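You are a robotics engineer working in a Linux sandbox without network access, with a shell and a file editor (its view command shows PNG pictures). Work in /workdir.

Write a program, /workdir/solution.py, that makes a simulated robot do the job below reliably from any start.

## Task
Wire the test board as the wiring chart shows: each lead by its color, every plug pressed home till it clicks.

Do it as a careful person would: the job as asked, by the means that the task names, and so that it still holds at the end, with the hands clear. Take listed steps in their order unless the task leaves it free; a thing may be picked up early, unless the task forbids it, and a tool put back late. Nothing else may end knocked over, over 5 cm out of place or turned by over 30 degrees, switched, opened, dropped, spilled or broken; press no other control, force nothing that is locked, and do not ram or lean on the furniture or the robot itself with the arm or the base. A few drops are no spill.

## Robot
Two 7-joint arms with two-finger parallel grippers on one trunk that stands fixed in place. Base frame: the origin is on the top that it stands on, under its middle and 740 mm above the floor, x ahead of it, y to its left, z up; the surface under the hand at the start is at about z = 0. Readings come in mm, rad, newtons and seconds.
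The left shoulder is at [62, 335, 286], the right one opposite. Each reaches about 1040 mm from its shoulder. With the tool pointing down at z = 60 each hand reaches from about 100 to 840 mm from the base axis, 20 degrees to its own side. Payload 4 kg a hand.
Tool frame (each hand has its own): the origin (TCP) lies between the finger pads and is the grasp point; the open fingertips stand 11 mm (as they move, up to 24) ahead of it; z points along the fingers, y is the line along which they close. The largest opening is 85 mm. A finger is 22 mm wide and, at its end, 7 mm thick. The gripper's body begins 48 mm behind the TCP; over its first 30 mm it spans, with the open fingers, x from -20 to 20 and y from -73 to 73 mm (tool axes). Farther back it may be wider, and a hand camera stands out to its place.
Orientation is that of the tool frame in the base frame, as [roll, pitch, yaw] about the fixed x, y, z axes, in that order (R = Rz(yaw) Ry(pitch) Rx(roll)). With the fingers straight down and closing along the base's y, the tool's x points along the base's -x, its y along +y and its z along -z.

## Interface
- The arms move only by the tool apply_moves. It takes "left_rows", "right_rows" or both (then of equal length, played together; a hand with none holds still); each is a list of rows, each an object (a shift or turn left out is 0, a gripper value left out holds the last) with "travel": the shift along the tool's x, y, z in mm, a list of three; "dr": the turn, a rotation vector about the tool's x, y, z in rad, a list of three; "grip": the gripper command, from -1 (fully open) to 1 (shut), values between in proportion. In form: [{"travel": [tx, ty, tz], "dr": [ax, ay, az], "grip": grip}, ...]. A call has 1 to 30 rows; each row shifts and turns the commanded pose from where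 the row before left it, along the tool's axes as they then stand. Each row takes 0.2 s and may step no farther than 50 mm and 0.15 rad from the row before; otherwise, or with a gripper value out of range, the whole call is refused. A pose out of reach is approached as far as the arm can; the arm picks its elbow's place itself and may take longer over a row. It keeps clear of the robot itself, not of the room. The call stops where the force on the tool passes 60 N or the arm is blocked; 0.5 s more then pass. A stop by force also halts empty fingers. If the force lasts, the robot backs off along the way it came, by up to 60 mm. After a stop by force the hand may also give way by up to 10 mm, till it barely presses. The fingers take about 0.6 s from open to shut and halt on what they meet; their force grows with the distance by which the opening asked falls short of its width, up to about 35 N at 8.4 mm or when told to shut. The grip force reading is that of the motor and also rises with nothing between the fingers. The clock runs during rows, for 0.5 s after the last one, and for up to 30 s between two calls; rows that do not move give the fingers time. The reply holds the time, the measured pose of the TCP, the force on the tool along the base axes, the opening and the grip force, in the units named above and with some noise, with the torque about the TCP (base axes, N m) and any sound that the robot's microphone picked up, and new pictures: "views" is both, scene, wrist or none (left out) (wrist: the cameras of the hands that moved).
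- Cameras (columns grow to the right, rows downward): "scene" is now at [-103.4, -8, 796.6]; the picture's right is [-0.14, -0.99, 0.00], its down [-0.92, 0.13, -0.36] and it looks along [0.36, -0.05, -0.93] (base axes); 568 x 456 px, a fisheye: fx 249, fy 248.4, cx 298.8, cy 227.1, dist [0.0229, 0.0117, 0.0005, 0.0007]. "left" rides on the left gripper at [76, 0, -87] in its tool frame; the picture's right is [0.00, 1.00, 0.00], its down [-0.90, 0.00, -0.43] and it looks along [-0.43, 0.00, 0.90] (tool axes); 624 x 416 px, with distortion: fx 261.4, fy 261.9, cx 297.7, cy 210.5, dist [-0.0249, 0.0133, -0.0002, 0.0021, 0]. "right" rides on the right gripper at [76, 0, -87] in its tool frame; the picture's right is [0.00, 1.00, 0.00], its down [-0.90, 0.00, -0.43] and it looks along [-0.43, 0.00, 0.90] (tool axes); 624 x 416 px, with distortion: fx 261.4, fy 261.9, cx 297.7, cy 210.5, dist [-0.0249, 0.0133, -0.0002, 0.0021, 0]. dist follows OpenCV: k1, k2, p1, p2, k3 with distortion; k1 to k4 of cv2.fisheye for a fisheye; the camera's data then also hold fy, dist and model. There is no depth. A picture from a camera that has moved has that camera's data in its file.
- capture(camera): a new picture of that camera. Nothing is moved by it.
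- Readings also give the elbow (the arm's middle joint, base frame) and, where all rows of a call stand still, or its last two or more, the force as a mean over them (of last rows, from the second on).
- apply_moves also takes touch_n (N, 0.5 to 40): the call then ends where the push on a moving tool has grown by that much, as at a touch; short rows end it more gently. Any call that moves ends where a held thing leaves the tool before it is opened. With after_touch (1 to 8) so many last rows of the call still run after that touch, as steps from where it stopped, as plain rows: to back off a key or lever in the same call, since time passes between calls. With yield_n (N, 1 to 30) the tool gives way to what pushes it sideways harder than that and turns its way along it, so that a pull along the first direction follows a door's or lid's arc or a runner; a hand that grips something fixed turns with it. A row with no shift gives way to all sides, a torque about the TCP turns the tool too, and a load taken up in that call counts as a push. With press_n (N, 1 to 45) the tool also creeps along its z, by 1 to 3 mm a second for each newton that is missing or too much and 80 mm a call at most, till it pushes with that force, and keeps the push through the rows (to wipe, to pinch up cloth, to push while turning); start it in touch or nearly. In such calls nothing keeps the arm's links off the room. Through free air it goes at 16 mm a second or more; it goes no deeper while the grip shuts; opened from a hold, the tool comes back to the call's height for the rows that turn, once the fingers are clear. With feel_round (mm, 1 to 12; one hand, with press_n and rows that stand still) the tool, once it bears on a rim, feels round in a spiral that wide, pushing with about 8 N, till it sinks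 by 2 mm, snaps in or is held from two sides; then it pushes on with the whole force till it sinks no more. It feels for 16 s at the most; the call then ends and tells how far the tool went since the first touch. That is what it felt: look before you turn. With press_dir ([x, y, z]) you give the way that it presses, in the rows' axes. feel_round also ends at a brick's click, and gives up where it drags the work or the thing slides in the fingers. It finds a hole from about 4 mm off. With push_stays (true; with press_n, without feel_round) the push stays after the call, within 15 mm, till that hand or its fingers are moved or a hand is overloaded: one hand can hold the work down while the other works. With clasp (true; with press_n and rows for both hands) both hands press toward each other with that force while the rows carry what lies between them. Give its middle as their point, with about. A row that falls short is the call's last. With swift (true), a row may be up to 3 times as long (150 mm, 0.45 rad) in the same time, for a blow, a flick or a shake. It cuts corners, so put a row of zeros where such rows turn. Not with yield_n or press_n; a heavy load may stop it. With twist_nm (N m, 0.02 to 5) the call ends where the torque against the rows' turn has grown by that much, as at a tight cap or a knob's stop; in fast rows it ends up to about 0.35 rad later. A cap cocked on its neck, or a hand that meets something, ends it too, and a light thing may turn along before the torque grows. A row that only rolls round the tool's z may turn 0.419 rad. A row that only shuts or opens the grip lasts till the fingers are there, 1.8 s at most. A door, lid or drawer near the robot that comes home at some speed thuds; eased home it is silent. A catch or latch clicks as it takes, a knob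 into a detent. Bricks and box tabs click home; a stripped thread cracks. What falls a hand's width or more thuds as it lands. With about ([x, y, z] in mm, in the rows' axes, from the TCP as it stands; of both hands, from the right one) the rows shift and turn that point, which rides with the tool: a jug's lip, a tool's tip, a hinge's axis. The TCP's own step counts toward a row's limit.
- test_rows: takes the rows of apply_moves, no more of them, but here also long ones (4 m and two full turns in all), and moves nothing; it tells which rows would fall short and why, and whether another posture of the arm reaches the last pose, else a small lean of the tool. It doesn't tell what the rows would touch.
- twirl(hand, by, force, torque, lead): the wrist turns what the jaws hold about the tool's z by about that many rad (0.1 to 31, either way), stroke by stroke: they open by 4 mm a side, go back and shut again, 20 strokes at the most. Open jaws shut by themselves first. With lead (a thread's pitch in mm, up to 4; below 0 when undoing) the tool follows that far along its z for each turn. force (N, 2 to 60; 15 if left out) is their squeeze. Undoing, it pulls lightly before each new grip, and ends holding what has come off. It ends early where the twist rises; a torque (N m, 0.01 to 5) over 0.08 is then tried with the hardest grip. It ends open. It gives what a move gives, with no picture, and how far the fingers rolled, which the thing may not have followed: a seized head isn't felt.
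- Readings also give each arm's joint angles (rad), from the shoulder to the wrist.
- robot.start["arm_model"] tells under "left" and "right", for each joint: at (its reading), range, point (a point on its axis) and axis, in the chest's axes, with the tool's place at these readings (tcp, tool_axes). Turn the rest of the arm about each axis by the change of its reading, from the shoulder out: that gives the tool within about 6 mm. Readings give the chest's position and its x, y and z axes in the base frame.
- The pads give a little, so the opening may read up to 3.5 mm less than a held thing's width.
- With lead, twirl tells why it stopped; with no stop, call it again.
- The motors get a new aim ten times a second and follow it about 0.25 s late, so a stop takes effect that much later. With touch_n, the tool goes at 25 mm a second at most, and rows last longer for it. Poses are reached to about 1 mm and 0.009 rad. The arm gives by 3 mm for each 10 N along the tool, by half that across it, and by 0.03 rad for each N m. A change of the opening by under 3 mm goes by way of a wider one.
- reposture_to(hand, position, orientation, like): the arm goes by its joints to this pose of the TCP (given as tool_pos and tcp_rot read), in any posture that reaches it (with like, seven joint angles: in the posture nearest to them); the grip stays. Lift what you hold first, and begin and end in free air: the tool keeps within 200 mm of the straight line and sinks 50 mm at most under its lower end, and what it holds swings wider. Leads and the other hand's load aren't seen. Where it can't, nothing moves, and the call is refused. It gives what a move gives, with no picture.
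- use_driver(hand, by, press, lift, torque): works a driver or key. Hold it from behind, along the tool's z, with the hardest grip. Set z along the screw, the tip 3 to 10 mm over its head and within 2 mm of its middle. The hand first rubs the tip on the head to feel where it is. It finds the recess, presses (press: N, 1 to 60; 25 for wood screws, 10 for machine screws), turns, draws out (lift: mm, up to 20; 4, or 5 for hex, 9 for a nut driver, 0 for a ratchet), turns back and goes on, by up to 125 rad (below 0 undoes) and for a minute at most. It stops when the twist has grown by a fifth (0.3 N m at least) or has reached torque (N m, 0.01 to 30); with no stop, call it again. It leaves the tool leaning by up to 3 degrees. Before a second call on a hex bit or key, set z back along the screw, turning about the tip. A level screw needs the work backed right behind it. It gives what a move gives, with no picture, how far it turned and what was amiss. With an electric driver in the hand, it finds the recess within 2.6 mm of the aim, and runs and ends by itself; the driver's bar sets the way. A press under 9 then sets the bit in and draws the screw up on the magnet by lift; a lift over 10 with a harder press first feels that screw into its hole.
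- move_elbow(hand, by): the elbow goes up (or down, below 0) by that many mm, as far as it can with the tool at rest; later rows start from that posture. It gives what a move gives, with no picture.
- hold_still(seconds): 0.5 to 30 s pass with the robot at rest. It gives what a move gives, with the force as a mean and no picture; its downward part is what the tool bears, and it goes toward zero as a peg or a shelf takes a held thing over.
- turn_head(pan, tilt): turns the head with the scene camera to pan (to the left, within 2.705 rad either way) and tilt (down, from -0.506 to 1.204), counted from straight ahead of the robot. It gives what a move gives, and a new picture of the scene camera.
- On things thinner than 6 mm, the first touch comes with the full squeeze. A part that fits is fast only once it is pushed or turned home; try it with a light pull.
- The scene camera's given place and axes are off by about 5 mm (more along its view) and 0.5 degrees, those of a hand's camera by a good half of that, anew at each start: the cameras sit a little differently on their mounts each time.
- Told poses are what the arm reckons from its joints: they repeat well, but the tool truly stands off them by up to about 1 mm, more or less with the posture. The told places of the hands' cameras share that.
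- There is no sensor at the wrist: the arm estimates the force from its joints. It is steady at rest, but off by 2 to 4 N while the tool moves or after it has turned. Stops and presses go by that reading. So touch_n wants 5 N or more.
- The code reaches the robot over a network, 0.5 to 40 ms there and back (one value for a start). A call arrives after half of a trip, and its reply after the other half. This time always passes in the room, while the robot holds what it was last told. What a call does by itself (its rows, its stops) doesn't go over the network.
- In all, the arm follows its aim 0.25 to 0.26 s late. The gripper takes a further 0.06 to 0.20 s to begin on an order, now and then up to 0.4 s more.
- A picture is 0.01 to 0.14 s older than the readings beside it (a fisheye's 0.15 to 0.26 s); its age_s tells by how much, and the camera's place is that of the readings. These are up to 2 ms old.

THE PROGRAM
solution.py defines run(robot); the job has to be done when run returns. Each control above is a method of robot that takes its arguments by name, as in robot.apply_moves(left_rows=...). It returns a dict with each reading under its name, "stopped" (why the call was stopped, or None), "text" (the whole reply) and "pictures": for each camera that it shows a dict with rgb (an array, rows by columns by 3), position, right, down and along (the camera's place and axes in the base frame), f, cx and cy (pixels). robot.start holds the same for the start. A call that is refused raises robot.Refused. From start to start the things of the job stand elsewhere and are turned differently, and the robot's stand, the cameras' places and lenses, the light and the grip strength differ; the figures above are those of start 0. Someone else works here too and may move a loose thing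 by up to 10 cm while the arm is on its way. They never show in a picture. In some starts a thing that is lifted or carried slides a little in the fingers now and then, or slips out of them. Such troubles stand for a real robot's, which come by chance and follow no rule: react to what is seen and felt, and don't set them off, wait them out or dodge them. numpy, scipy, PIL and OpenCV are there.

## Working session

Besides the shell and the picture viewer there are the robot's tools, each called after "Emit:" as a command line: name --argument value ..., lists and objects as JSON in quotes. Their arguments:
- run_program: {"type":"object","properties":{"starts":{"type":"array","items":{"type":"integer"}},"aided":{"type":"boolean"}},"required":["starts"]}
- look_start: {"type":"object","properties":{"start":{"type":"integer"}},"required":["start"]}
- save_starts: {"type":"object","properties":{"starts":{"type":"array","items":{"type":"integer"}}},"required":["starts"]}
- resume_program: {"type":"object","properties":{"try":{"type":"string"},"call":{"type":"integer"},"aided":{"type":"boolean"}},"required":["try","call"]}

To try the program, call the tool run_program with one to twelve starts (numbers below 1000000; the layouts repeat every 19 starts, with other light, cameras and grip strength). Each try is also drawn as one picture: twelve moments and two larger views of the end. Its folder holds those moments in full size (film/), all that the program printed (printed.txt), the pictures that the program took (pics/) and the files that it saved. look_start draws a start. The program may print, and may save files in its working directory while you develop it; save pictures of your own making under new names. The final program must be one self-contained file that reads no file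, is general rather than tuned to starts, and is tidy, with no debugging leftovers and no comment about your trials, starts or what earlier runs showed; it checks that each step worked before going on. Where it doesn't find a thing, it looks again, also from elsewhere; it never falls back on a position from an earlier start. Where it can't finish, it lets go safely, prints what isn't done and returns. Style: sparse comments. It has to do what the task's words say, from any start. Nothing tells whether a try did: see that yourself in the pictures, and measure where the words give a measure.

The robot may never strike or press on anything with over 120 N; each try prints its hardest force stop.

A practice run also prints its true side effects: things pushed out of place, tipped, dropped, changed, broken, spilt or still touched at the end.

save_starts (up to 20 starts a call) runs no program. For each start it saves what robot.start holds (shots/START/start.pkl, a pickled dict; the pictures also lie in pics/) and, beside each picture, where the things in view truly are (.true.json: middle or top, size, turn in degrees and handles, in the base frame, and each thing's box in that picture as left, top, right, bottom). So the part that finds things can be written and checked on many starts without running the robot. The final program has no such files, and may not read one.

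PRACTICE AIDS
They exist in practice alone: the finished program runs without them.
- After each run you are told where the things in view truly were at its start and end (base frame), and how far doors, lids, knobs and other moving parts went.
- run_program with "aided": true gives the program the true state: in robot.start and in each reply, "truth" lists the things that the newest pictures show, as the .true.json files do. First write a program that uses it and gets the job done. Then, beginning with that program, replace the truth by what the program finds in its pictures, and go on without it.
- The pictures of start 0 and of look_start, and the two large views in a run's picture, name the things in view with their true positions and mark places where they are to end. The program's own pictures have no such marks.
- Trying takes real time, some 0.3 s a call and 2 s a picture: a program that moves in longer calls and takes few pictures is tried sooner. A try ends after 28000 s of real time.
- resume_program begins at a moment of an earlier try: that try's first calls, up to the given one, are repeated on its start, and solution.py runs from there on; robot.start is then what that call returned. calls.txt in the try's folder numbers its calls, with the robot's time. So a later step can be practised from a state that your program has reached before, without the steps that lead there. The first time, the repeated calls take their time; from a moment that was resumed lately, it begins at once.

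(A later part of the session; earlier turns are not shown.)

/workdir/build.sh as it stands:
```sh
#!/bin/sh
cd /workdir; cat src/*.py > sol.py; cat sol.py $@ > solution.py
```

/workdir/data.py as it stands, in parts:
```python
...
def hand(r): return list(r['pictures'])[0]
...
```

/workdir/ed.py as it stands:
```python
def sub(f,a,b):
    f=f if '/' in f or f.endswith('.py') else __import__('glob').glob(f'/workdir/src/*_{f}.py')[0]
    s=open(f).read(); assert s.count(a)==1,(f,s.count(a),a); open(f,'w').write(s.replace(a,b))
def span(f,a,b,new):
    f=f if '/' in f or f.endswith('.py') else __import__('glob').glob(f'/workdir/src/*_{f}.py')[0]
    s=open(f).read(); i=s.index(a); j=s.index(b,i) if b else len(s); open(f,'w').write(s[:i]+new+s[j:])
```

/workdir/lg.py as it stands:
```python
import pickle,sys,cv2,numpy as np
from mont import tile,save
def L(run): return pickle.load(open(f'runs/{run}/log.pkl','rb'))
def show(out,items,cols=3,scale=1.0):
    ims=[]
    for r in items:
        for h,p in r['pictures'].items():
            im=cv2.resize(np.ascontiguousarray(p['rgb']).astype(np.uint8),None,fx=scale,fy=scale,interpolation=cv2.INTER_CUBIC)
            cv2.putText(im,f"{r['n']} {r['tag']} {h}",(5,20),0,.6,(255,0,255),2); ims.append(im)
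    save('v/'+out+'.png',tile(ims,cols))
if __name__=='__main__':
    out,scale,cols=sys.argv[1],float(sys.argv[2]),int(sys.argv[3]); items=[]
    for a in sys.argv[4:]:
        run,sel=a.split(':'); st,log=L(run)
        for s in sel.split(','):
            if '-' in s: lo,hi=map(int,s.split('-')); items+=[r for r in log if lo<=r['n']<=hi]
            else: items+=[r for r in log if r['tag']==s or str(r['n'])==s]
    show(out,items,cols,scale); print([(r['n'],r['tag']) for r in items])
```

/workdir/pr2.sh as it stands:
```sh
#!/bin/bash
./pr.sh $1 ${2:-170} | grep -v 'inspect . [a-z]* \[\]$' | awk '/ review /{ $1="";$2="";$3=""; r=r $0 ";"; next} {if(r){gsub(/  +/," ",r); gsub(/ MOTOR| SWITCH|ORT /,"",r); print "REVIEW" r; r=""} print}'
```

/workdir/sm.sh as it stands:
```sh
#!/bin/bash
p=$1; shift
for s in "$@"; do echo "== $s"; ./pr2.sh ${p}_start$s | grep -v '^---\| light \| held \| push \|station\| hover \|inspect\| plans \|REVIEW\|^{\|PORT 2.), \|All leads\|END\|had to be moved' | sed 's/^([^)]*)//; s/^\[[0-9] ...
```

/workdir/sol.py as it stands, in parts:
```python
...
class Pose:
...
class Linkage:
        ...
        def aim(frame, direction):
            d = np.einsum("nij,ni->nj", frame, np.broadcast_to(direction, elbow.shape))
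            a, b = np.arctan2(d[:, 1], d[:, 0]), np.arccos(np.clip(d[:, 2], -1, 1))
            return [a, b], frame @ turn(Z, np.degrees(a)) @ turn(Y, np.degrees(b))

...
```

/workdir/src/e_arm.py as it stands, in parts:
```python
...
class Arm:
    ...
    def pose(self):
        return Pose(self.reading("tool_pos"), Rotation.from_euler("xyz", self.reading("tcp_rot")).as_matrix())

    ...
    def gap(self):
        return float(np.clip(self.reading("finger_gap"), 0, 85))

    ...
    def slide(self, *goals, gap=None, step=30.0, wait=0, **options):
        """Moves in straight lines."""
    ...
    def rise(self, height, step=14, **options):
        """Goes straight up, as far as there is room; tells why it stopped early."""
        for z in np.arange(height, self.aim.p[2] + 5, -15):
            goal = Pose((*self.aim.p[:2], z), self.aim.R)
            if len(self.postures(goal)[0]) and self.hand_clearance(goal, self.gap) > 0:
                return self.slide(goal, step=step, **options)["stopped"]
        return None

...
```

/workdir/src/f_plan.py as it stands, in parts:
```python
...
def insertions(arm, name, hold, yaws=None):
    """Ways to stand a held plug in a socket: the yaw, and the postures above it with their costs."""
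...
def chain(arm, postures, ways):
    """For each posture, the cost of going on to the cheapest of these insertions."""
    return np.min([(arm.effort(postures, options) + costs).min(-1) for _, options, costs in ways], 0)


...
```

```bash
cd /workdir && grep -n '#5[01][0-9]\]' runs/044_start91/printed.txt | cut -c1-260; python3 - <<'E'
from hd import *
st,log=L('044_start91')
for r in log:
    if 500<=r['n']<=520: print(r['n'],hand(r),{k:r[k] for k in r if k.startswith(hand(r)) and 'joint' not in k and 'elbow' not in k})
E
```

```text
175:[965 #501] inspect r green ['0.89 [235.5 -43.2   8.8] h-79 [-0.1  0.1  1. ]']
176:[965 #501]  plans []
177:[965 #501] tow right 0.8 [235.5 -43.2  36.1] 30 [ 0.  0. -1.] [-0.6  0.6  7.3]
178:([-0.1  0.3  1. ] 0.86)[981 #509] pinched [0.9 1.5 2.9] 8.0 
180:[996 #519] inspect r green []
501 right {'right_tool_pos': [199.7, -5.9, 175.4], 'right_tcp_rot': [-3.141, 0.209, 2.093], 'right_wrist_force': [0.1, -2.2, -0.1], 'right_mean force': [0.27, -2.23, -0.01], 'right_moment': [0.4, 0.03, 0.07], 'right_finger_gap': 0.0, 'right_grip_force': 27.9}
504 right {'right_tool_pos': [234.9, -43.3, 71.2], 'right_tcp_rot': [3.138, 0.0, 1.763], 'right_wrist_force': [-2.6, -2.6, 0.3], 'right_mean force': [-2.29, -2.7, -0.05], 'right_moment': [0.35, -0.49, 0.18], 'right_finger_gap': 30.0, 'right_grip_force': 0.0}
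509 right {'right_tool_pos': [236.3, -41.6, 39.0], 'right_tcp_rot': [3.136, -0.002, 1.763], 'right_wrist_force': [0.6, 1.3, 12.2], 'right_mean force': [0.6, 1.28, 12.16], 'right_moment': [-0.11, -0.04, -0.2], 'right_finger_gap': 8.0, 'right_grip_force': 20.5}
519 right {'right_tool_pos': [220.2, -16.6, 204.1], 'right_tcp_rot': [3.14, 0.206, 2.095], 'right_wrist_force': [0.1, -1.0, -0.3], 'right_mean force': [0.04, -0.96, -0.18], 'right_moment': [0.32, 0.02, -0.07], 'right_finger_gap': 0.0, 'right_grip_force': 28.2}
```

```bash
cd /workdir && python3 - <<'E'
from ed import sub
sub('arm','''        start = self.aim
        if self.rise(height''','''        start = Pose(self.pose.p, self.aim.R)
        if start.gap(self.aim)[0] > 1.5:  # easing off a push would feel like a pull
            self.slide(start)
        if self.rise(height''')
sub('job','''        ways = insertions(arm, name, hold, yaws)
        if not ways:''','''        def cost(way):
            return chain(arm, arm.q, [way]) + 4 * sum((way[0] - old + 45) % 360 < 90 for old in tried)

        ways = insertions(arm, name, hold, yaws)
        if not ways:''')
sub('job','''min(ways, key=lambda way: chain(arm, arm.q, [way]) + sum(4 * ((way[0] - old + 45) % 360 < 90) for old in tried))''','min(ways, key=cost)')
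E
./build.sh dbg.py && python3 -c "import solution"
```

```text
(no output)
```

Emit:
run_program --starts '[311,410,406,91,414,415,416,417,418,419,420,421]' --aided true

```text
start 311: the program ran to its end; ended at 1188 s after 603 calls; force stops 0; side effects: none; picture: runs/045_start311/film.png
truly, at the start (base frame, mm): red lead middle [268.0, -340.0, 3.0]; red plug middle [167.0, -286.0, 7.0], turned -105.0 degrees; red plug middle [155.0, -327.0, 7.0], turned -107.0 degrees; yellow lead middle [234.0, 198.0, 3.0]; yellow plug middle [142.0, 229.0, 7.0], turned -126.0 degrees; yellow plug middle [117.0, 195.0, 7.0], turned -126.0 degrees; green lead middle [366.0, -311.0, 3.0]; green plug middle [268.0, -248.0, 7.0], turned -114.0 degrees; green plug middle [255.0, -288.0, 7.0], turned -112.0 degrees; blue lead middle [391.0, 325.0, 3.0]; blue plug middle [285.0, 370.0, 7.0], turned -103.0 degrees; blue plug middle [276.0, 329.0, 7.0], turned -103.0 degrees; white lead middle [410.0, -393.0, 3.0]; white plug middle [296.0, -411.0, 7.0], turned -70.0 degrees; white plug middle [310.0, -451.0, 7.0], turned -70.0 degrees; wiring chart middle [615.0, -119.0, 133.0], turned -93.0 degrees
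truly, at the end (base frame, mm): red lead middle [403.0, -122.0, 81.0]; red plug middle [324.0, -84.0, 54.0], turned -150.0 degrees; red plug middle [432.0, -58.0, 56.0], turned -91.0 degrees; yellow lead middle [310.0, 40.0, 73.0]; yellow plug middle [315.0, 117.0, 56.0], turned 89.0 degrees; yellow plug middle [302.0, 9.0, 53.0], turned 89.0 degrees; green lead middle [325.0, -60.0, 81.0]; green plug middle [302.0, -22.0, 53.0], turned 89.0 degrees; green plug middle [315.0, -183.0, 56.0], turned 90.0 degrees; blue lead middle [347.0, 125.0, 81.0]; blue plug middle [355.0, 40.0, 53.0], turned -90.0 degrees; blue plug middle [420.0, 117.0, 56.0], turned 90.0 degrees; white lead middle [436.0, -90.0, 100.0]; white plug middle [420.0, -170.0, 49.0], turned -90.0 degrees; white plug middle [355.0, -53.0, 53.0], turned -90.0 degrees; green gear middle [240.0, 550.0, 6.0], turned 46.0 degrees
-------------------------------------------------------------------------------------------------------------------------------------------------------------------------------------------------------------------------------------------------------------------------------------------------------------------------------------------------------------------------------------------------------------------------------------------------------------------------------------------------------------------------------------------------------------------------------------------------------------------------------------------------------------------------------------------------------------------------------------------------------------------------------------------------------------------------------------------------------------------------------------------------------------------------------------------------------------------------------------------------------------------------------------------------------------------------------------------------------------------------------------------------------------------------------------------------------------------------------------------------------------------------------------------------------------------------------------------------------------------------------------------------------------------------------------------------------------------------------------------------------------------------------------------------------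----------------------------------------------------------------------------------------------------------------------------------------------------------------------------------------------------------------------------------------------------------------------------------------------------------------------------------------------------------------------------------------------------------------------------------------------------------------------------------------------------------------------------------------------------------------------------------------------------------------------------------------------------------------------------------------------------------------------------------------------------------------------------------------------------------------------------------------------------------------------------------------------------------------------------------------------------------------------------------------------------------------------
[10, set(), 10, 0, 0]

start 410: the program ran to its end; ended at 1110 s after 567 calls; force stops 0; side effects: none; picture: runs/045_start410/film.png
truly, at the start (base frame, mm): red lead middle [352.0, -317.0, 3.0]; red plug middle [245.0, -282.0, 7.0], turned -98.0 degrees; red plug middle [239.0, -324.0, 7.0], turned -98.0 degrees; yellow lead middle [498.0, 326.0, 3.0]; yellow plug middle [385.0, 308.0, 7.0], turned -70.0 degrees; yellow plug middle [399.0, 268.0, 7.0], turned -70.0 degrees; green lead middle [303.0, -195.0, 3.0]; green plug middle [187.0, -203.0, 7.0], turned -50.0 degrees; green plug middle [214.0, -235.0, 7.0], turned -50.0 degrees; blue lead middle [490.0, 387.0, 3.0]; blue plug middle [375.0, 391.0, 7.0], turned -82.0 degrees; blue plug middle [381.0, 350.0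, 7.0], turned -82.0 degrees; white lead middle [258.0, -401.0, 3.0]; wiring chart middle [608.0, -27.0, 133.0], turned -89.0 degrees
truly, at the end (base frame, mm): red lead middle [427.0, -38.0, 70.0]; red plug middle [324.0, -34.0, 54.0], turned -151.0 degrees; red plug middle [432.0, -8.0, 56.0], turned -91.0 degrees; yellow lead middle [366.0, 103.0, 118.0]; yellow plug middle [302.0, 60.0, 53.0], turned -89.0 degrees; yellow plug middle [315.0, 167.0, 56.0], turned -90.0 degrees; green lead middle [354.0, -34.0, 98.0]; green plug middle [315.0, -133.0, 56.0], turned 90.0 degrees; green plug middle [302.0, 28.0, 53.0], turned 90.0 degrees; blue lead middle [438.0, 91.0, 82.0]; blue plug middle [355.0, 90.0, 53.0], turned -90.0 degrees; blue plug middle [420.0, 167.0, 56.0], turned -90.0 degrees; white lead middle [422.0, -55.0, 125.0]; white plug middle [420.0, -120.0, 49.0], turned 90.0 degrees; white plug middle [355.0, -3.0, 53.0], turned -90.0 degrees; green gear middle [240.0, 600.0, 6.0], turned 46.0 degrees
-----------------------------------------------------------------------------------------------------------------------------------------------------------------------------------------------------------------------------------------------------------------------------------------------------------------------------------------------------------------------------------------------------------------------------------------------------------------------------------------------------------------------------------------------------------------------------------------------------------------------------------------------------------------------------------------------------------------------------------------------------------------------------------------------------------------------------------------------------------------------------------------------------------------------------------------------------------------------------------------------------------------------------------------------------------------------------------------------------------------------------------------------------------------------------------------------------------------------------------------------------------------------------------------------------------------------------------------------------------------------------------------------------------------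------------------------------------------------------------------------------------------------------------------------------------------------------------------------------------------------------------------------------------------------------------------------------------------------------------------------------------------------------------------------------------------------------------------------------------------------------------------------------------------------------------------------------------------------------------------------------------------------------------------------------------------------------------------------------------------------------------------------------------------------------------------------------------------------------------------------------------------------------------------------------------------------------------------------------------------------------------------------------------------------------------------------------------------------------------------------------------------------------------------------------------------------------------
[10, set(), 10, 0, 0]

start 406: the program ran to its end; ended at 1296 s after 672 calls; force stops 0; side effects: none; picture: runs/045_start406/film.png
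truly, at the start (base frame, mm): red lead middle [268.0, -340.0, 3.0]; yellow lead middle [234.0, 198.0, 3.0]; yellow plug middle [142.0, 229.0, 7.0], turned -126.0 degrees; yellow plug middle [117.0, 195.0, 7.0], turned -126.0 degrees; green lead middle [366.0, -311.0, 3.0]; green plug middle [268.0, -248.0, 7.0], turned -114.0 degrees; green plug middle [255.0, -288.0, 7.0], turned -112.0 degrees; blue lead middle [391.0, 325.0, 3.0]; blue plug middle [285.0, 370.0, 7.0], turned -103.0 degrees; blue plug middle [276.0, 329.0, 7.0], turned -103.0 degrees; white lead middle [410.0, -393.0, 3.0]; white plug middle [296.0, -411.0, 7.0], turned -70.0 degrees; white plug middle [310.0, -451.0, 7.0], turned -70.0 degrees; wiring chart middle [615.0, -119.0, 133.0], turned -93.0 degrees
truly, at the end (base frame, mm): red lead middle [425.0, -90.0, 70.0]; red plug middle [324.0, -83.0, 55.0], turned -150.0 degrees; red plug middle [432.0, -58.0, 56.0], turned -90.0 degrees; yellow lead middle [297.0, 43.0, 79.0]; yellow plug middle [315.0, 117.0, 56.0], turned 90.0 degrees; yellow plug middle [302.0, 9.0, 53.0], turned 92.0 degrees; green lead middle [294.0, -65.0, 80.0]; green plug middle [315.0, -183.0, 56.0], turned 90.0 degrees; green plug middle [302.0, -22.0, 53.0], turned 90.0 degrees; blue lead middle [339.0, 116.0, 77.0]; blue plug middle [355.0, 40.0, 53.0], turned -90.0 degrees; blue plug middle [420.0, 117.0, 56.0], turned 89.0 degrees; white lead middle [342.0, -146.0, 76.0]; white plug middle [420.0, -170.0, 49.0], turned 90.0 degrees; white plug middle [355.0, -53.0, 53.0], turned -90.0 degrees; green gear middle [240.0, 550.0, 6.0], turned 46.0 degrees
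------------------------------------------------------------------------------------------------------------------------------------------------------------------------------------------------------------------------------------------------------------------------------------------------------------------------------------------------------------------------------------------------------------------------------------------------------------------------------------------------------------------------------------------------------------------------------------------------------------------------------------------------------------------------------------------------------------------------------------------------------------------------------------------------------------------------------------------------------------------------------------------------------------------------------------------------------------------------------------------------------------------------------------------------------------------------------------------------------------------------------------------------------------------------------------------------------------------------------------------------------------------------------------------------------------------------------------------------------------------------------------------------------------------------------------------------------------------------------------------------------------------------------------------------------------------------------------------------------------------------------------------------------------------------------------------------------------------------------------------------------------------------------------------------------------------------------------------------------------------------------------------------------------------------------------------------------------------------------------------------------------------------------------------------------------------------------------------------------------------------------------------------------------------------------------------------------------------------------------------------------------------------------------------------------------------------------------------------------------------------------------------------------------------------------------------------------------------------------------------------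-----------------------------------------------------------------------------
[10, set(), 10, 0, 0]

start 91: the program ran to its end; ended at 1381 s after 696 calls; force stops 0; side effects: none; picture: runs/045_start91/film.png
truly, at the start (base frame, mm): red lead middle [457.0, -229.0, 3.0]; red plug middle [345.0, -215.0, 7.0], turned -87.0 degrees; red plug middle [347.0, -257.0, 7.0], turned -87.0 degrees; yellow lead middle [498.0, 380.0, 3.0]; yellow plug middle [391.0, 340.0, 7.0], turned -58.0 degrees; yellow plug middle [412.0, 304.0, 7.0], turned -59.0 degrees; green lead middle [237.0, -111.0, 3.0]; green plug middle [206.0, -18.0, 7.0], turned -82.0 degrees; green plug middle [212.0, -60.0, 7.0], turned -82.0 degrees; blue lead middle [299.0, 336.0, 3.0]; blue plug middle [201.0, 396.0, 7.0], turned -111.0 degrees; blue plug middle [186.0, 357.0, 7.0], turned -111.0 degrees; white lead middle [314.0, -350.0, 3.0]; white plug middle [200.0, -334.0, 7.0], turned -87.0 degrees; white plug middle [202.0, -376.0, 7.0], turned -87.0 degrees; wiring chart middle [608.0, 73.0, 133.0], turned -86.0 degrees
truly, at the end (base frame, mm): red lead middle [397.0, -32.0, 74.0]; red plug middle [324.0, 16.0, 54.0], turned -150.0 degrees; red plug middle [432.0, 42.0, 56.0], turned -90.0 degrees; yellow lead middle [260.0, 173.0, 132.0]; yellow plug middle [315.0, 217.0, 56.0], turned 90.0 degrees; yellow plug middle [302.0, 110.0, 53.0], turned 90.0 degrees; green lead middle [321.0, 9.0, 83.0]; green plug middle [302.0, 78.0, 53.0], turned -90.0 degrees; green plug middle [315.0, -83.0, 56.0], turned 90.0 degrees; blue lead middle [349.0, 225.0, 82.0]; blue plug middle [355.0, 140.0, 53.0], turned -90.0 degrees; blue plug middle [420.0, 217.0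, 56.0], turned 90.0 degrees; white lead middle [360.0, 0.0, 70.0]; white plug middle [420.0, -70.0, 49.0], turned 90.0 degrees; white plug middle [355.0, 47.0, 53.0], turned 90.0 degrees; green gear middle [240.0, 650.0, 6.0], turned 46.0 degrees
----------------------------------------------------------------------------------------------------------------------------------------------------------------------------------------------------------------------------------------------------------------------------------------------------------------------------------------------------------------------------------------------------------------------------------------------------------------------------------------------------------------------------------------------------------------------------------------------------------------------------------------------------------------------------------------------------------------------------------------------------------------------------------------------------------------------------------------------------------------------------------------------------------------------------------------------------------------------------------------------------------------------------------------------------------------------------------------------------------------------------------------------------------------------------------------------------------------------------------------------------------------------------------------------------------------------------------------------------------------------------------------------------------------------------------------------------------------------------------------------------------------------------------------------------------------------------------------------------------------------------------------------------------------------------------------------------------------------------------------------------------------------------------------------------------------------------------------------------------------------------------------------------------------------------------------------------------------------------------------------------------------------------------------------------------------------------------------------------------------------------------------------------------------------------------------------------------------------------------------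-------------------------------------------------------------------------------------------------------------------------------------------------------------------------------------------------------------------------------------------------------------------------------------------------------------------------------------
[10, set(), 10, 0, 0]

start 414: the program ran to its end; ended at 1236 s after 624 calls; force stops 0; side effects: none; picture: runs/045_start414/film.png
truly, at the start (base frame, mm): red lead middle [457.0, -229.0, 3.0]; red plug middle [345.0, -215.0, 7.0], turned -87.0 degrees; red plug middle [347.0, -257.0, 7.0], turned -87.0 degrees; yellow lead middle [498.0, 380.0, 3.0]; yellow plug middle [391.0, 340.0, 7.0], turned -58.0 degrees; yellow plug middle [412.0, 304.0, 7.0], turned -59.0 degrees; green lead middle [237.0, -111.0, 3.0]; green plug middle [206.0, -18.0, 7.0], turned -82.0 degrees; green plug middle [212.0, -60.0, 7.0], turned -82.0 degrees; blue lead middle [299.0, 336.0, 3.0]; blue plug middle [201.0, 396.0, 7.0], turned -111.0 degrees; blue plug middle [186.0, 357.0, 7.0], turned -111.0 degrees; white lead middle [314.0, -350.0, 3.0]; white plug middle [200.0, -334.0, 7.0], turned -87.0 degrees; white plug middle [202.0, -376.0, 7.0], turned -87.0 degrees; wiring chart middle [608.0, 73.0, 133.0], turned -86.0 degrees
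truly, at the end (base frame, mm): red lead middle [397.0, -32.0, 73.0]; red plug middle [324.0, 16.0, 54.0], turned -150.0 degrees; red plug middle [432.0, 42.0, 56.0], turned -91.0 degrees; yellow lead middle [259.0, 179.0, 74.0]; yellow plug middle [315.0, 217.0, 56.0], turned -90.0 degrees; yellow plug middle [302.0, 110.0, 53.0], turned 90.0 degrees; green lead middle [294.0, 53.0, 74.0]; green plug middle [302.0, 78.0, 53.0], turned 90.0 degrees; blue lead middle [339.0, 212.0, 80.0]; blue plug middle [355.0, 140.0, 53.0], turned -90.0 degrees; blue plug middle [420.0, 217.0, 56.0], turned 90.0 degrees; white lead middle [342.0, -21.0, 68.0]; white plug middle [355.0, 47.0, 53.0], turned 90.0 degrees; green gear middle [240.0, 650.0, 6.0], turned 46.0 degrees; red gear middle [240.0, 555.0, 6.0], turned 97.0 degrees; brass pinion middle [320.0, 660.0, 12.0], turned 29.0 degrees
--------------------------------------------------------------------------------------------------------------------------------------------------------------------------------------------------------------------------------------------------------------------------------------------------------------------------------------------------------------------------------------------------------------------------------------------------------------------------------------------------------------------------------------------------------------------------------------------------------------------------------------------------------------------------------------------------------------------------------------------------------------------------------------------------------------------------------------------------------------------------------------------------------------------------------------------------------------------------------------------------------------------------------------------------------------------------------------------------------------------------------------------------------------------------------------------------------------------------------------------------------------------------------------------------------------------------------------------------------------------------------------------------------------------------------------------------------------------------------------------------------------------------------------------------------------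---------------------------------------------------------------------------------------------------------------------------------------------------------------------------------------------------------------------------------------------------------------------------------------------------------------------------------------------------------------------------------------------------------------------------------------------------------------------------------------------------------------------------------------------------------------------------------------------------------------------------------------------------------------------------------------------------------------------------------------------------------------------------------------------------------------------------------------------------------------------------------------------------------------------------------------------------------------------------------------------------------------
[10, set(), 10, 0, 0]

start 415: the program ran to its end; ended at 1039 s after 534 calls; force stops 0; side effects: none; picture: runs/045_start415/film.png
truly, at the start (base frame, mm): red lead middle [443.0, -241.0, 3.0]; red plug middle [330.0, -233.0, 7.0], turned -83.0 degrees; red plug middle [334.0, -275.0, 7.0], turned -83.0 degrees; yellow lead middle [272.0, 307.0, 4.0]; yellow plug middle [165.0, 303.0, 7.0], turned -91.0 degrees; yellow plug middle [164.0, 261.0, 7.0], turned -91.0 degrees; green lead middle [351.0, -158.0, 3.0]; green plug middle [235.0, -167.0, 7.0], turned -69.0 degrees; green plug middle [250.0, -206.0, 7.0], turned -69.0 degrees; blue lead middle [263.0, 383.0, 3.0]; white lead middle [274.0, -330.0, 3.0]; white plug middle [160.0, -312.0, 7.0], turned -89.0 degrees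; white plug middle [161.0, -354.0, 7.0], turned -89.0 degrees; wiring chart middle [600.0, 68.0, 133.0], turned -89.0 degrees; lift motor middle [325.0, 530.0, 17.0], turned -86.0 degrees
truly, at the end (base frame, mm): red lead middle [397.0, -32.0, 72.0]; red plug middle [324.0, 16.0, 54.0], turned -150.0 degrees; red plug middle [432.0, 42.0, 56.0], turned -90.0 degrees; yellow lead middle [346.0, 136.0, 92.0]; yellow plug middle [302.0, 109.0, 53.0], turned -90.0 degrees; yellow plug middle [315.0, 217.0, 56.0], turned 90.0 degrees; green lead middle [346.0, -5.0, 122.0]; blue lead middle [347.0, 226.0, 79.0]; blue plug middle [355.0, 140.0, 53.0], turned -90.0 degrees; blue plug middle [420.0, 217.0, 56.0], turned 90.0 degrees; white lead middle [340.0, -44.0, 78.0]; white plug middle [355.0, 48.0, 53.0], turned -90.0 degrees; green gear middle [240.0, 650.0, 6.0], turned 46.0 degrees; red gear middle [240.0, 555.0, 6.0], turned 97.0 degrees; brass pinion middle [320.0, 660.0, 12.0], turned 29.0 degrees; black pinion middle [320.0, 600.0, 6.0], turned 80.0 degrees
-------------------------------------------------------------------------------------------------------------------------------------------------------------------------------------------------------------------------------------------------------------------------------------------------------------------------------------------------------------------------------------------------------------------------------------------------------------------------------------------------------------------------------------------------------------------------------------------------------------------------------------------------------------------------------------------------------------------------------------------------------------------------------------------------------------------------------------------------------------------------------------------------------------------------------------------------------------------------------------------------------------------------------------------------------------------------------------------------------------------------------------------------------------------------------------------------------------------------------------------------------------------------------------------------------------------------------------------------------------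----------------------------------------------------------------------------------------------------------------------------------------------------------------------------------------------------------------------------------------------------------------------------------------------------------------------------------------------------------------------------------------------------------------------------------------------------------------------------------------------------------------------------------------------------------------------------------------------------------------------------------------------------------------------------------------------------------------------------------------------------------------------------------------------------------------------------------------------------------------------------------------------------------------------------------------------------------------------------------------------------------------------------------------------------------------------------------------------------------------------------------------------------------------------------------------------------------------
[10, set(), 10, 0, 0]

start 416: the program ran to its end; ended at 1243 s after 621 calls; force stops 0; side effects: none; picture: runs/045_start416/film.png
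truly, at the start (base frame, mm): red lead middle [463.0, -326.0, 3.0]; red plug middle [376.0, -254.0, 7.0], turned -119.0 degrees; red plug middle [355.0, -291.0, 7.0], turned -119.0 degrees; yellow lead middle [275.0, 347.0, 3.0]; yellow plug middle [160.0, 322.0, 7.0], turned -55.0 degrees; yellow plug middle [184.0, 288.0, 7.0], turned -55.0 degrees; green lead middle [292.0, -150.0, 3.0]; green plug middle [177.0, -131.0, 7.0], turned -83.0 degrees; green plug middle [182.0, -173.0, 7.0], turned -83.0 degrees; blue lead middle [367.0, 411.0, 3.0]; blue plug middle [255.0, 434.0, 7.0], turned -91.0 degrees; blue plug middle [254.0, 392.0, 7.0], turned -91.0 degrees; white lead middle [456.0, -411.0, 3.0]; white plug middle [358.0, -351.0, 7.0], turned -111.0 degrees; white plug middle [343.0, -390.0, 7.0], turned -111.0 degrees; wiring chart middle [610.0, 52.0, 133.0], turned -86.0 degrees
truly, at the end (base frame, mm): red lead middle [393.0, -25.0, 84.0]; red plug middle [324.0, 16.0, 54.0], turned -150.0 degrees; red plug middle [432.0, 43.0, 57.0], turned -90.0 degrees; yellow lead middle [333.0, 176.0, 145.0]; yellow plug middle [302.0, 109.0, 53.0], turned -90.0 degrees; green lead middle [344.0, 3.0, 95.0]; blue lead middle [338.0, 215.0, 83.0]; blue plug middle [355.0, 140.0, 53.0], turned -90.0 degrees; blue plug middle [420.0, 217.0, 56.0], turned 89.0 degrees; white lead middle [352.0, -9.0, 71.0]; white plug middle [420.0, -70.0, 49.0], turned 90.0 degrees; white plug middle [355.0, 47.0, 53.0], turned -89.0 degrees; green gear middle [240.0, 650.0, 6.0], turned 46.0 degrees; red gear middle [240.0, 555.0, 6.0], turned 97.0 degrees; brass pinion middle [320.0, 660.0, 12.0], turned 29.0 degrees; black pinion middle [320.0, 600.0, 6.0], turned 80.0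 degrees
---------------------------------------------------------------------------------------------------------------------------------------------------------------------------------------------------------------------------------------------------------------------------------------------------------------------------------------------------------------------------------------------------------------------------------------------------------------------------------------------------------------------------------------------------------------------------------------------------------------------------------------------------------------------------------------------------------------------------------------------------------------------------------------------------------------------------------------------------------------------------------------------------------------------------------------------------------------------------------------------------------------------------------------------------------------------------------------------------------------------------------------------------------------------------------------------------------------------------------------------------------------------------------------------------------------------------------------------------------------------------------------------------------------------------------------------------------------------------------------------------------------------------------------------------------------------------------------------------------------------------------------------------------------------------------------------------------------------------------------------------------------------------------------------------------------------------------------------------------------------------------------------------------------------------------------------------------------------------------------------------------------------------------------------------------------------------------------------------------------------------------------------------------------------------------------------------------------------------------------------------------------------------------------------------------------------------------------------------------------------------------------------------------------------------------------------------------------------------------------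--------------------------------------------------------------------------------------
[10, set(), 10, 0, 0]

start 417: the program ran to its end; ended at 1075 s after 552 calls; force stops 0; side effects: none; picture: runs/045_start417/film.png
truly, at the start (base frame, mm): red lead middle [280.0, -275.0, 3.0]; red plug middle [170.0, -245.0, 7.0], turned -95.0 degrees; red plug middle [167.0, -287.0, 7.0], turned -95.0 degrees; yellow lead middle [315.0, 263.0, 27.0]; yellow plug middle [209.0, 276.0, 7.0], turned -80.0 degrees; yellow plug middle [216.0, 234.0, 7.0], turned -80.0 degrees; green lead middle [280.0, -144.0, 3.0]; green plug middle [164.0, -122.0, 7.0], turned -79.0 degrees; green plug middle [172.0, -164.0, 7.0], turned -79.0 degrees; blue lead middle [296.0, 395.0, 3.0]; blue plug middle [183.0, 415.0, 7.0], turned -90.0 degrees; blue plug middle [184.0, 373.0, 7.0], turned -90.0 degrees; white lead middle [508.0, -298.0, 3.0]; white plug middle [393.0, -301.0, 7.0], turned -78.0 degrees; white plug middle [402.0, -342.0, 7.0], turned -78.0 degrees; wiring chart middle [602.0, 32.0, 133.0], turned -84.0 degrees
truly, at the end (base frame, mm): red lead middle [425.0, 13.0, 71.0]; red plug middle [324.0, 16.0, 54.0], turned -150.0 degrees; red plug middle [432.0, 42.0, 56.0], turned -90.0 degrees; yellow lead middle [304.0, 186.0, 150.0]; yellow plug middle [302.0, 109.0, 53.0], turned -90.0 degrees; yellow plug middle [315.0, 217.0, 56.0], turned 90.0 degrees; green lead middle [350.0, 6.0, 86.0]; blue lead middle [337.0, 202.0, 68.0]; blue plug middle [355.0, 140.0, 53.0], turned -90.0 degrees; blue plug middle [420.0, 217.0, 56.0], turned 90.0 degrees; white lead middle [421.0, 3.0, 132.0]; white plug middle [355.0, 48.0, 53.0], turned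 -90.0 degrees; green gear middle [240.0, 650.0, 6.0], turned 46.0 degrees; red gear middle [240.0, 555.0, 6.0], turned 97.0 degrees; brass pinion middle [320.0, 660.0, 12.0], turned 29.0 degrees; black pinion middle [320.0, 600.0, 6.0], turned 80.0 degrees
------------------------------------------------------------------------------------------------------------------------------------------------------------------------------------------------------------------------------------------------------------------------------------------------------------------------------------------------------------------------------------------------------------------------------------------------------------------------------------------------------------------------------------------------------------------------------------------------------------------------------------------------------------------------------------------------------------------------------------------------------------------------------------------------------------------------------------------------------------------------------------------------------------------------------------------------------------------------------------------------------------------------------------------------------------------------------------------------------------------------------------------------------------------------------------------------------------------------------------------------------------------------------------------------------------------------------------------------------------------------------------------------------------------------------------------------------------------------------------------------------------------------------------------------------------------------------------------------------------------------------------------------------------------------------------------------------------------------------------------------------------------------------------------------------------------------------------------------------------------------------------------------------------------------------------------------------------------------------------------------------------------------------------------------------------------------------------------------------------------------------------------------------------------------------------------------------------------------------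-----------------------------------------------------------------------------------------------------------------------------------------------------------------------------------------------------------------------------------------------------------------------------------------------------------------------------------------------
[10, set(), 10, 0, 0]

start 418: the program ran to its end; ended at 1077 s after 554 calls; force stops 0; side effects: none; picture: runs/045_start418/film.png
truly, at the start (base frame, mm): red lead middle [346.0, -381.0, 3.0]; red plug middle [243.0, -335.0, 7.0], turned -104.0 degrees; red plug middle [233.0, -376.0, 7.0], turned -104.0 degrees; yellow lead middle [353.0, 284.0, 3.0]; yellow plug middle [242.0, 256.0, 7.0], turned -65.0 degrees; yellow plug middle [259.0, 217.0, 7.0], turned -65.0 degrees; green lead middle [245.0, -233.0, 3.0]; green plug middle [161.0, -152.0, 7.0], turned -96.0 degrees; green plug middle [157.0, -194.0, 7.0], turned -96.0 degrees; blue lead middle [240.0, 205.0, 9.0]; blue plug middle [133.0, 246.0, 7.0], turned -99.0 degrees; blue plug middle [127.0, 204.0, 7.0], turned -99.0 degrees; white lead middle [248.0, -389.0, 4.0]; wiring chart middle [612.0, -21.0, 133.0], turned -87.0 degrees
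truly, at the end (base frame, mm): red lead middle [413.0, -116.0, 90.0]; red plug middle [324.0, -84.0, 55.0], turned -151.0 degrees; red plug middle [432.0, -58.0, 56.0], turned 179.0 degrees; yellow lead middle [338.0, 52.0, 91.0]; yellow plug middle [302.0, 9.0, 53.0], turned -91.0 degrees; yellow plug middle [315.0, 117.0, 56.0], turned 90.0 degrees; green lead middle [324.0, -60.0, 93.0]; green plug middle [315.0, -183.0, 56.0], turned 90.0 degrees; blue lead middle [435.0, 58.0, 84.0]; blue plug middle [420.0, 117.0, 56.0], turned -90.0 degrees; blue plug middle [355.0, 40.0, 53.0], turned 89.0 degrees; white lead middle [339.0, -141.0, 69.0]; white plug middle [355.0, -52.0, 53.0], turned -90.0 degrees; green gear middle [240.0, 550.0, 6.0], turned 46.0 degrees; brass pinion middle [320.0, 560.0, 12.0], turned 29.0 degrees; black pinion middle [320.0, 500.0, 6.0], turned 80.0 degrees
------------------------------------------------------------------------------------------------------------------------------------------------------------------------------------------------------------------------------------------------------------------------------------------------------------------------------------------------------------------------------------------------------------------------------------------------------------------------------------------------------------------------------------------------------------------------------------------------------------------------------------------------------------------------------------------------------------------------------------------------------------------------------------------------------------------------------------------------------------------------------------------------------------------------------------------------------------------------------------------------------------------------------------------------------------------------------------------------------------------------------------------------------------------------------------------------------------------------------------------------------------------------------------------------------------------------------------------------------------------------------------------------------------------------------------------------------------------------------------------------------------------------------------------------------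-----------------------------------------------------------------------------------------------------------------------------------------------------------------------------------------------------------------------------------------------------------------------------------------------------------------------------------------------------------------------------------------------------------------------------------------------------------------------------------------------------------------------------------------------------------------------------------------------------------------------------------------------------------------------------------------------------------------------------------------------------------------------------------------------------------------------------------------------------------------------------------------------------------------------------------------------------------------------------------------------------------------------
[10, set(), 10, 0, 0]

start 419: the program ran to its end; ended at 2483 s after 1255 calls; force stops 0; side effects: none; picture: runs/045_start419/film.png
truly, at the start (base frame, mm): red lead middle [469.0, -347.0, 3.0]; red plug middle [357.0, -324.0, 7.0], turned -91.0 degrees; red plug middle [357.0, -366.0, 7.0], turned -91.0 degrees; yellow lead middle [281.0, 112.0, 36.0]; yellow plug middle [189.0, 182.0, 7.0], turned -116.0 degrees; yellow plug middle [205.0, 154.0, 7.0], turned -121.0 degrees; green lead middle [303.0, -240.0, 3.0]; green plug middle [192.0, -217.0, 7.0], turned -60.0 degrees; green plug middle [213.0, -253.0, 7.0], turned -60.0 degrees; blue lead middle [280.0, 256.0, 3.0]; blue plug middle [198.0, 337.0, 7.0], turned -124.0 degrees; blue plug middle [175.0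, 302.0, 7.0], turned -124.0 degrees; white lead middle [479.0, -429.0, 3.0]; white plug middle [364.0, -424.0, 7.0], turned -82.0 degrees; white plug middle [370.0, -466.0, 7.0], turned -82.0 degrees; wiring chart middle [608.0, -5.0, 133.0], turned -94.0 degrees
truly, at the end (base frame, mm): red lead middle [418.0, -85.0, 69.0]; red plug middle [324.0, -83.0, 55.0], turned -151.0 degrees; red plug middle [432.0, -58.0, 56.0], turned 0.0 degrees; yellow lead middle [326.0, 96.0, 81.0]; yellow plug middle [302.0, 9.0, 53.0], turned 89.0 degrees; yellow plug middle [315.0, 117.0, 56.0], turned 90.0 degrees; green lead middle [356.0, -108.0, 69.0]; green plug middle [302.0, -22.0, 53.0], turned -91.0 degrees; green plug middle [315.0, -183.0, 56.0], turned 90.0 degrees; blue lead middle [336.0, 102.0, 82.0]; blue plug middle [355.0, 40.0, 53.0], turned -91.0 degrees; blue plug middle [420.0, 117.0, 56.0], turned 90.0 degrees; white lead middle [436.0, -91.0, 71.0]; white plug middle [420.0, -169.0, 49.0], turned -90.0 degrees; white plug middle [355.0, -53.0, 53.0], turned -90.0 degrees; green gear middle [240.0, 550.0, 6.0], turned 46.0 degrees
--------------------------------------------------------------------------------------------------------------------------------------------------------------------------------------------------------------------------------------------------------------------------------------------------------------------------------------------------------------------------------------------------------------------------------------------------------------------------------------------------------------------------------------------------------------------------------------------------------------------------------------------------------------------------------------------------------------------------------------------------------------------------------------------------------------------------------------------------------------------------------------------------------------------------------------------------------------------------------------------------------------------------------------------------------------------------------------------------------------------------------------------------------------------------------------------------------------------------------------------------------------------------------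---------------------------------------------------------------------------------------------------------------------------------------------------------------------------------------------------------------------------------------------------------------------------------------------------------------------------------------------------------------------------------------------------------------------------------------------------------------------------------------------------------------------------------------------------------------------------------------------------------------------------------------------------------------------------------------------------------------------------------------------------------------------------------------------------------------------------------------------------------------------------------------------------------------------------------------------------------------------------------------------------------------------------------------------------------------------------------------------------------------------------------------------------------------------------------------------------------------------------------------------------------------------------------------------
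[10, set(), 12, 2, 0]

start 420: the program ran to its end; ended at 5031 s after 2497 calls; force stops 0; side effects: none; picture: runs/045_start420/film.png
truly, at the start (base frame, mm): red lead middle [254.0, -300.0, 7.0]; red plug middle [172.0, -223.0, 7.0], turned -121.0 degrees; red plug middle [150.0, -259.0, 7.0], turned -121.0 degrees; yellow lead middle [441.0, 242.0, 3.0]; yellow plug middle [326.0, 251.0, 7.0], turned -84.0 degrees; yellow plug middle [330.0, 209.0, 7.0], turned -84.0 degrees; green lead middle [359.0, -252.0, 3.0]; green plug middle [242.0, -265.0, 7.0], turned -55.0 degrees; green plug middle [266.0, -299.0, 7.0], turned -55.0 degrees; blue lead middle [305.0, 267.0, 3.0]; blue plug middle [235.0, 250.0, 7.0], turned -119.0 degrees; blue plug middle [214.0, 213.0, 7.0], turned -119.0 degrees; white lead middle [248.0, -419.0, 3.0]; wiring chart middle [591.0, -142.0, 133.0], turned -98.0 degrees
truly, at the end (base frame, mm): red lead middle [301.0, -187.0, 54.0]; yellow lead middle [354.0, 52.0, 70.0]; green lead middle [294.0, -125.0, 71.0]; blue lead middle [388.0, 29.0, 65.0]; white lead middle [330.0, -192.0, 50.0]; white plug middle [195.0, -169.0, 10.0], turned 84.0 degrees; green gear middle [240.0, 550.0, 6.0], turned 46.0 degrees; brass pinion middle [320.0, 560.0, 12.0], turned 29.0 degrees; black pinion middle [320.0, 500.0, 6.0], turned 80.0 degrees; red gear middle [240.0, 455.0, 6.0], turned 97.0 degrees; lift motor middle [325.0, 430.0, 17.0], turned -86.0 degrees; cover plate middle [410.0, 497.0, 20.0], turned -90.0 degrees; plate rest middle [410.0, 495.0, 7.0], turned -90.0 degrees
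------------------------------------------------------------------------------------------------------------------------------------------------------------------------------------------------------------------------------------------------------------------------------------------------------------------------------------------------------------------------------------------------------------------------------------------------------------------------------------------------------------------------------------------------------------------------------------------------------------------------------------------------------------------------------------------------------------------------------------------------------------------------------------------------------------------------------------------------------------------------------------------------------------------------------------------------------------------------------------------------------------------------------------------------------------------------------------------------------------------------------------------------------------------------------------------------------------------------------------------------------------------------------------------------------------------------------------------------------------------------------------------------------------------------------------------------------------------------------------------------------------------------------------------------------------------------------------------------------------------------------------------------------------------------------------------------------------------------------------------------------------------------------------------------------------------------------------------------------------------------------------------------------------------------------------------------------------------------------------------------------------------------------------------------------------------------------------------------------------------------------------------------------------------------------------------------------------------------------------------------------------------------------------------------------------------------------------------------------------------------------------------------------------------------------------------------------------------------------------------------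------------------------------------------------------------------------------
[7, set(), 16, 9, 0]

start 421: the program ran to its end; ended at 1491 s after 772 calls; force stops 0; side effects: none; picture: runs/045_start421/film.png
truly, at the start (base frame, mm): red lead middle [284.0, -265.0, 3.0]; red plug middle [178.0, -226.0, 7.0], turned -100.0 degrees; red plug middle [171.0, -267.0, 7.0], turned -100.0 degrees; yellow lead middle [303.0, 198.0, 12.0]; yellow plug middle [197.0, 167.0, 7.0], turned -66.0 degrees; yellow plug middle [214.0, 129.0, 7.0], turned -65.0 degrees; green lead middle [286.0, -209.0, 15.0]; green plug middle [207.0, -131.0, 7.0], turned -84.0 degrees; green plug middle [212.0, -173.0, 7.0], turned -83.0 degrees; blue lead middle [362.0, 266.0, 3.0]; blue plug middle [261.0, 322.0, 7.0], turned -109.0 degrees; blue plug middle [248.0, 282.0, 7.0], turned -109.0 degrees; white lead middle [237.0, -455.0, 3.0]; white plug middle [161.0, -369.0, 7.0], turned -128.0 degrees; wiring chart middle [606.0, 21.0, 133.0], turned -91.0 degrees; lift motor middle [325.0, 430.0, 17.0], turned -86.0 degrees
truly, at the end (base frame, mm): red lead middle [407.0, -121.0, 93.0]; red plug middle [324.0, -84.0, 55.0], turned -150.0 degrees; red plug middle [432.0, -57.0, 57.0], turned -180.0 degrees; yellow lead middle [262.0, 82.0, 136.0]; yellow plug middle [302.0, 10.0, 53.0], turned 90.0 degrees; yellow plug middle [315.0, 117.0, 56.0], turned 90.0 degrees; green lead middle [355.0, -101.0, 106.0]; green plug middle [302.0, -22.0, 53.0], turned -90.0 degrees; green plug middle [315.0, -183.0, 56.0], turned 90.0 degrees; blue lead middle [339.0, 117.0, 77.0]; blue plug middle [355.0, 40.0, 53.0], turned -90.0 degrees; blue plug middle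 [420.0, 117.0, 56.0], turned 90.0 degrees; white lead middle [388.0, -136.0, 61.0]; white plug middle [420.0, -170.0, 49.0], turned -89.0 degrees; white plug middle [355.0, -53.0, 55.0], turned -89.0 degrees; green gear middle [240.0, 550.0, 6.0], turned 46.0 degrees
-------------------------------------------------------------------------------------------------------------------------------------------------------------------------------------------------------------------------------------------------------------------------------------------------------------------------------------------------------------------------------------------------------------------------------------------------------------------------------------------------------------------------------------------------------------------------------------------------------------------------------------------------------------------------------------------------------------------------------------------------------------------------------------------------------------------------------------------------------------------------------------------------------------------------------------------------------------------------------------------------------------------------------------------------------------------------------------------------------------------------------------------------------------------------------------------------------------------------------------------------------------------------------------------------------------------------------------------------------------------------------------------------------------------------------------------------------------------------------------------------------------------------------------------------------------------------------------------------------------------------------------------------------------------------------------------------------------------------------------------------------------------------------------------------------------------------------------------------------------------------------------------------------------------------------------------------------------------------------------------------------------------------------------------------------------------------------------------------------------------------------------------------------------------------------------------------------------------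----------------------------------------------------------------------------------------------------------------------------------------------------------------------------------------------------------------------------------------------------------------------------------------------------------------------------------------------------------
[10, set(), 12, 2, 1]
```

```bash
cd /workdir && N=150 ./sm.sh 045 420 | grep -v ' review ' | cut -c1-220
```

```text
== 420
PO BA IN [#192] tow right 6 [344 184 41.2] 13 [0 -0 -0.9] [-42 -0 1.] pinched 3 [#211] laid [279 260 15.5] -15 3.2
PO5 BU PO8 LE [#435] tow left 1 [354 180 45.3] 36 [0 0 -1.] [-30 -0 4.] [#443] narrowed [-0 -0 -1.1]
pinched 2 [#452] laid [299 279 1.4] -45 3.2
PO2 RI PO3 !! [1246 #635] apply_moves None pop []
The red lead: the plug slipped out of the fingers.
[#718] search red [[473, -46, 9], [440, -82, 33], [482, -87, 8], [483, -155, 7]]
The red lead: no loose plug of it is to be seen.
[#769] search red [[484, -44, 9], [472, -82, 13], [443, -89, 28], [457, -57, 21]]
The red lead: no loose plug of it is to be seen.
!! [1620 #822] apply_moves None pop []
BA [#902] search red [[361, -142, 20], [442, -85, 28], [488, -38, 7], [373, -255, 7]]
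The red lead: the hand has no room at the plug.
[#960] search red [[457, -76, 16], [479, -44, 11], [370, -144, 22], [487, -144, 7]]
[#979] tow right 3 [394 -144 48.1] 36 [-0 0 -0.9] [-12 -6 30.5] pinched 6 !! [1976 #992] reposture_to None pop, pop, pop []
[#994] laid [200 -139 -6.3] 68 2.4
[#1073] search white [[390, -101, 17], [499, -353, 7], [321, 73, 22], [318, -137, 21]]
[#1104] tow right 1 [359 -108 68.9] 13 [0 0 -1.] [-30 0 5.2] pinched 2 [#1117] laid [420 -279 -0.2] 164 3.2
[#1136] regrip [(-22.0), (22.0)] 19.5
The white lead: the plug slipped out of the fingers.
The white lead: the right hand fell 8 mm short (out of reach).
[#1199] laid [399 -279 10.1] -90 16.3
BU [#1282] search white [[420, -234, 7], [542, 80, 7], [498, -351, 7], [310, 89, 38]]
[#1317] over white {'green'}
The white lead: the right hand fell 6 mm short (out of reach).
[#1352] laid [186 -117 32.3] -32 14.1
[#1393] search white [[207, -122, 7], [419, -231, 6], [453, -232, 9], [323, -114, 21]]
The white lead: no loose plug of it is to be seen.
!! [2902 #1458] apply_moves None pop []
RI [#1528] search white [[418, -228, 7], [241, -135, 7], [449, -233, 7], [318, -127, 22]]
[#1549] tow right 1 [240 -140 37.1] 23 [0 0 -1.] [-0 -1 7.2] pinched 14 [#1564] laid [360 -319 10.] 78 14.1
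!! [3144 #1578] apply_moves None pop []
BU [#1674] search white [[419, -232, 7], [212, -200, 9], [455, -235, 8], [377, -136, 21]]
The white lead: no loose plug of it is to be seen.
[#1755] search white [[212, -201, 9], [280, -139, 21], [307, 86, 21], [317, 166, 22]]
The white lead: no loose plug of it is to be seen.
[#1811] tow right 2 [262 -108 40.8] 24 [-0 -0 -0.9] [-31 -6 -7.8] pinched 2 The red lead: it is caught on something.
[#1840] over red {'white'}
[#1865] search white [[421, -236, 7], [211, -216, 8], [422, -137, 22], [326, -107, 23]]
The white lead: no loose plug of it is to be seen.
!! [3900 #1940] apply_moves None pop []
BU [#2032] search white [[418, -228, 7], [449, -234, 7], [218, -192, 20], [377, -137, 20]]
The white lead: no loose plug of it is to be seen.
!! [4177 #2083] apply_moves None pop []
PO3 [#2195] search red [[263, -252, 7], [245, 442, 8], [246, -193, 7], [222, 460, 10]]
The red lead: no loose plug of it is to be seen.
[#2264] search red [[277, -148, 21], [238, -251, 7], [202, -151, 7], [231, 456, 15]]
The red lead: no loose plug of it is to be seen.
[#2341] search red [[215, -167, 7], [196, -245, 7], [245, -228, 20], [237, -196, 8]]
[#2366] tow right 3 [205 -201 56.] 36 [-0 -0 -0.9] [-69 39 -45.3] pinched 2 [#2378] laid [179 -100 2.3] -44 2.9
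[#2427] search red [[278, -136, 17], [362, -271, 7], [225, 464, 10], [252, 452, 8]]
[#2459] narrowed [-0 -0 5.3]
The red lead: the fingers met something above the plug.
Not done: red plug in BATTERY, red plug in POWER, white plug in PORT 8
[7, set(), 16, 9, 0]
```

```bash
cd /workdir && N=80 ./sm.sh 045 419 421 | grep -v ' review [A-Z ]*[A-Z0-9] [-0-9]' | cut -c1-220; grep -h 'review.*\*' runs/045_*/printed.txt | awk '{print $NF}' | sort -n | tr '\n' ' '
```

```text
== 419
The red lead: the right hand can't get at POWER.
[#102] laid [259 -280 8.9] -0 16.0
PO [#188] search red [[506, -279, 8]]
The red lead: the plug didn't click into BATTERY.
[#296] laid [179 -40 16.1] -30 14.1
The red lead: the plug didn't click into BATTERY.
[#422] laid [180 -39 10.4] -29 16.0
The red lead: the plug didn't click into BATTERY.
[#536] laid [179 -40 18.] -30 16.0
!! [1162 #550] apply_moves None pop []
PO [#587] tow right 5 [390 -263 28.9] 23 [0 0 -0.9] [-6 -0 1.5] pinched 16 [#602] laid [399 -300 7.3] 77 16.0
IN PO5 BU The white lead: the right hand can't get at PORT 8.
[#786] laid [180 -120 16.] -30 14.1
PO8 [#843] over yellow {'blue'}
LE PO2 RI PO3 The red lead: the right hand can't get at BATTERY.
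[#1077] laid [179 -20 10.1] -60 16.0
[#1088] tow right 2 [205 -85 87.4] 36 [0 0 -1.] [-59 -14 12.1] pinched 2 [#1100] laid [179 0 -41.2] -74 2.5
!! [2227 #1114] apply_moves None pop []
PO BA [10, set(), 12, 2, 0]

== 421
[#64] over red {'green'}
IN PO5 BU PO8 LE PO2 RI [#382] tow right 4 [250 -186 41.4] 13 [-0 0 -0.8] [-27 -1 10.] pinched 0 The green lead: the fingers missed its cable.
[#408] regrip [(22.0), (-22.0)] 21.1
The green lead: the hand has no room at the plug.
[#419] tow right 2 [232 -151 36.7] 30 [0 -0 -0.9] [-7 0 1.3] pinched 21 [#432] laid [180 -99 13.6] -14 21.1
!! [897 #449] apply_moves stopped in row 3 (right hand): touch by as much as was asked; the commanded pose now lies on the row's line, as far along as the tool got pop []
The green lead: it is caught on something.
!! [965 #488] apply_moves stopped in row 17 (right hand): touch by as much as was asked; the commanded pose now lies on the row's line, as far along as the tool got pop [
The green lead: it is caught on something.
!! [970 #490] apply_moves None thud []
BU PO BA RI PO3 [10, set(), 12, 2, 1]

-0.629 -0.518 -0.465 -0.450 -0.447 -0.435 -0.430 -0.419 -0.340 -0.337 -0.327 -0.319 -0.310 -0.279 -0.278 -0.276 -0.269 -0.255 -0.254 -0.250 -0.249 -0.248 -0.246 -0.246 -0.245 -0.243 -0.233 -0.225 -0.225 -0.219 -0.213 -0.211 -0.209 -0.206 -0.204 -0.200 -0.197 -0.194 -0.192 -0.191 -0.186 -0.186 -0.185 -0.184 -0.180 -0.179 -0.177 -0.171 -0.170 -0.165 -0.164 -0.159 -0.158 -0.156 -0.155 -0.155 -0.152 -0.152 -0.151 -0.151 -0.149 -0.149 -0.148 -0.145 -0.145 -0.144 -0.142 -0.140 -0.140 -0.138 -0.135 -0.135 -0.134 -0.133 -0.130 -0.130 -0.127 -0.124 -0.120 -0.113 -0.112 -0.112 -0.111 -0.107 -0.106 -0.106 -0.102 -0.102 -0.092 -0.084 -0.083 -0.078 -0.068 -0.067 -0.064 -0.062 -0.044 -0.033 -0.018 -0.012 -0.000 0.000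 0.000 0.000 0.002 0.029 0.043 0.075 0.076 0.090 
```

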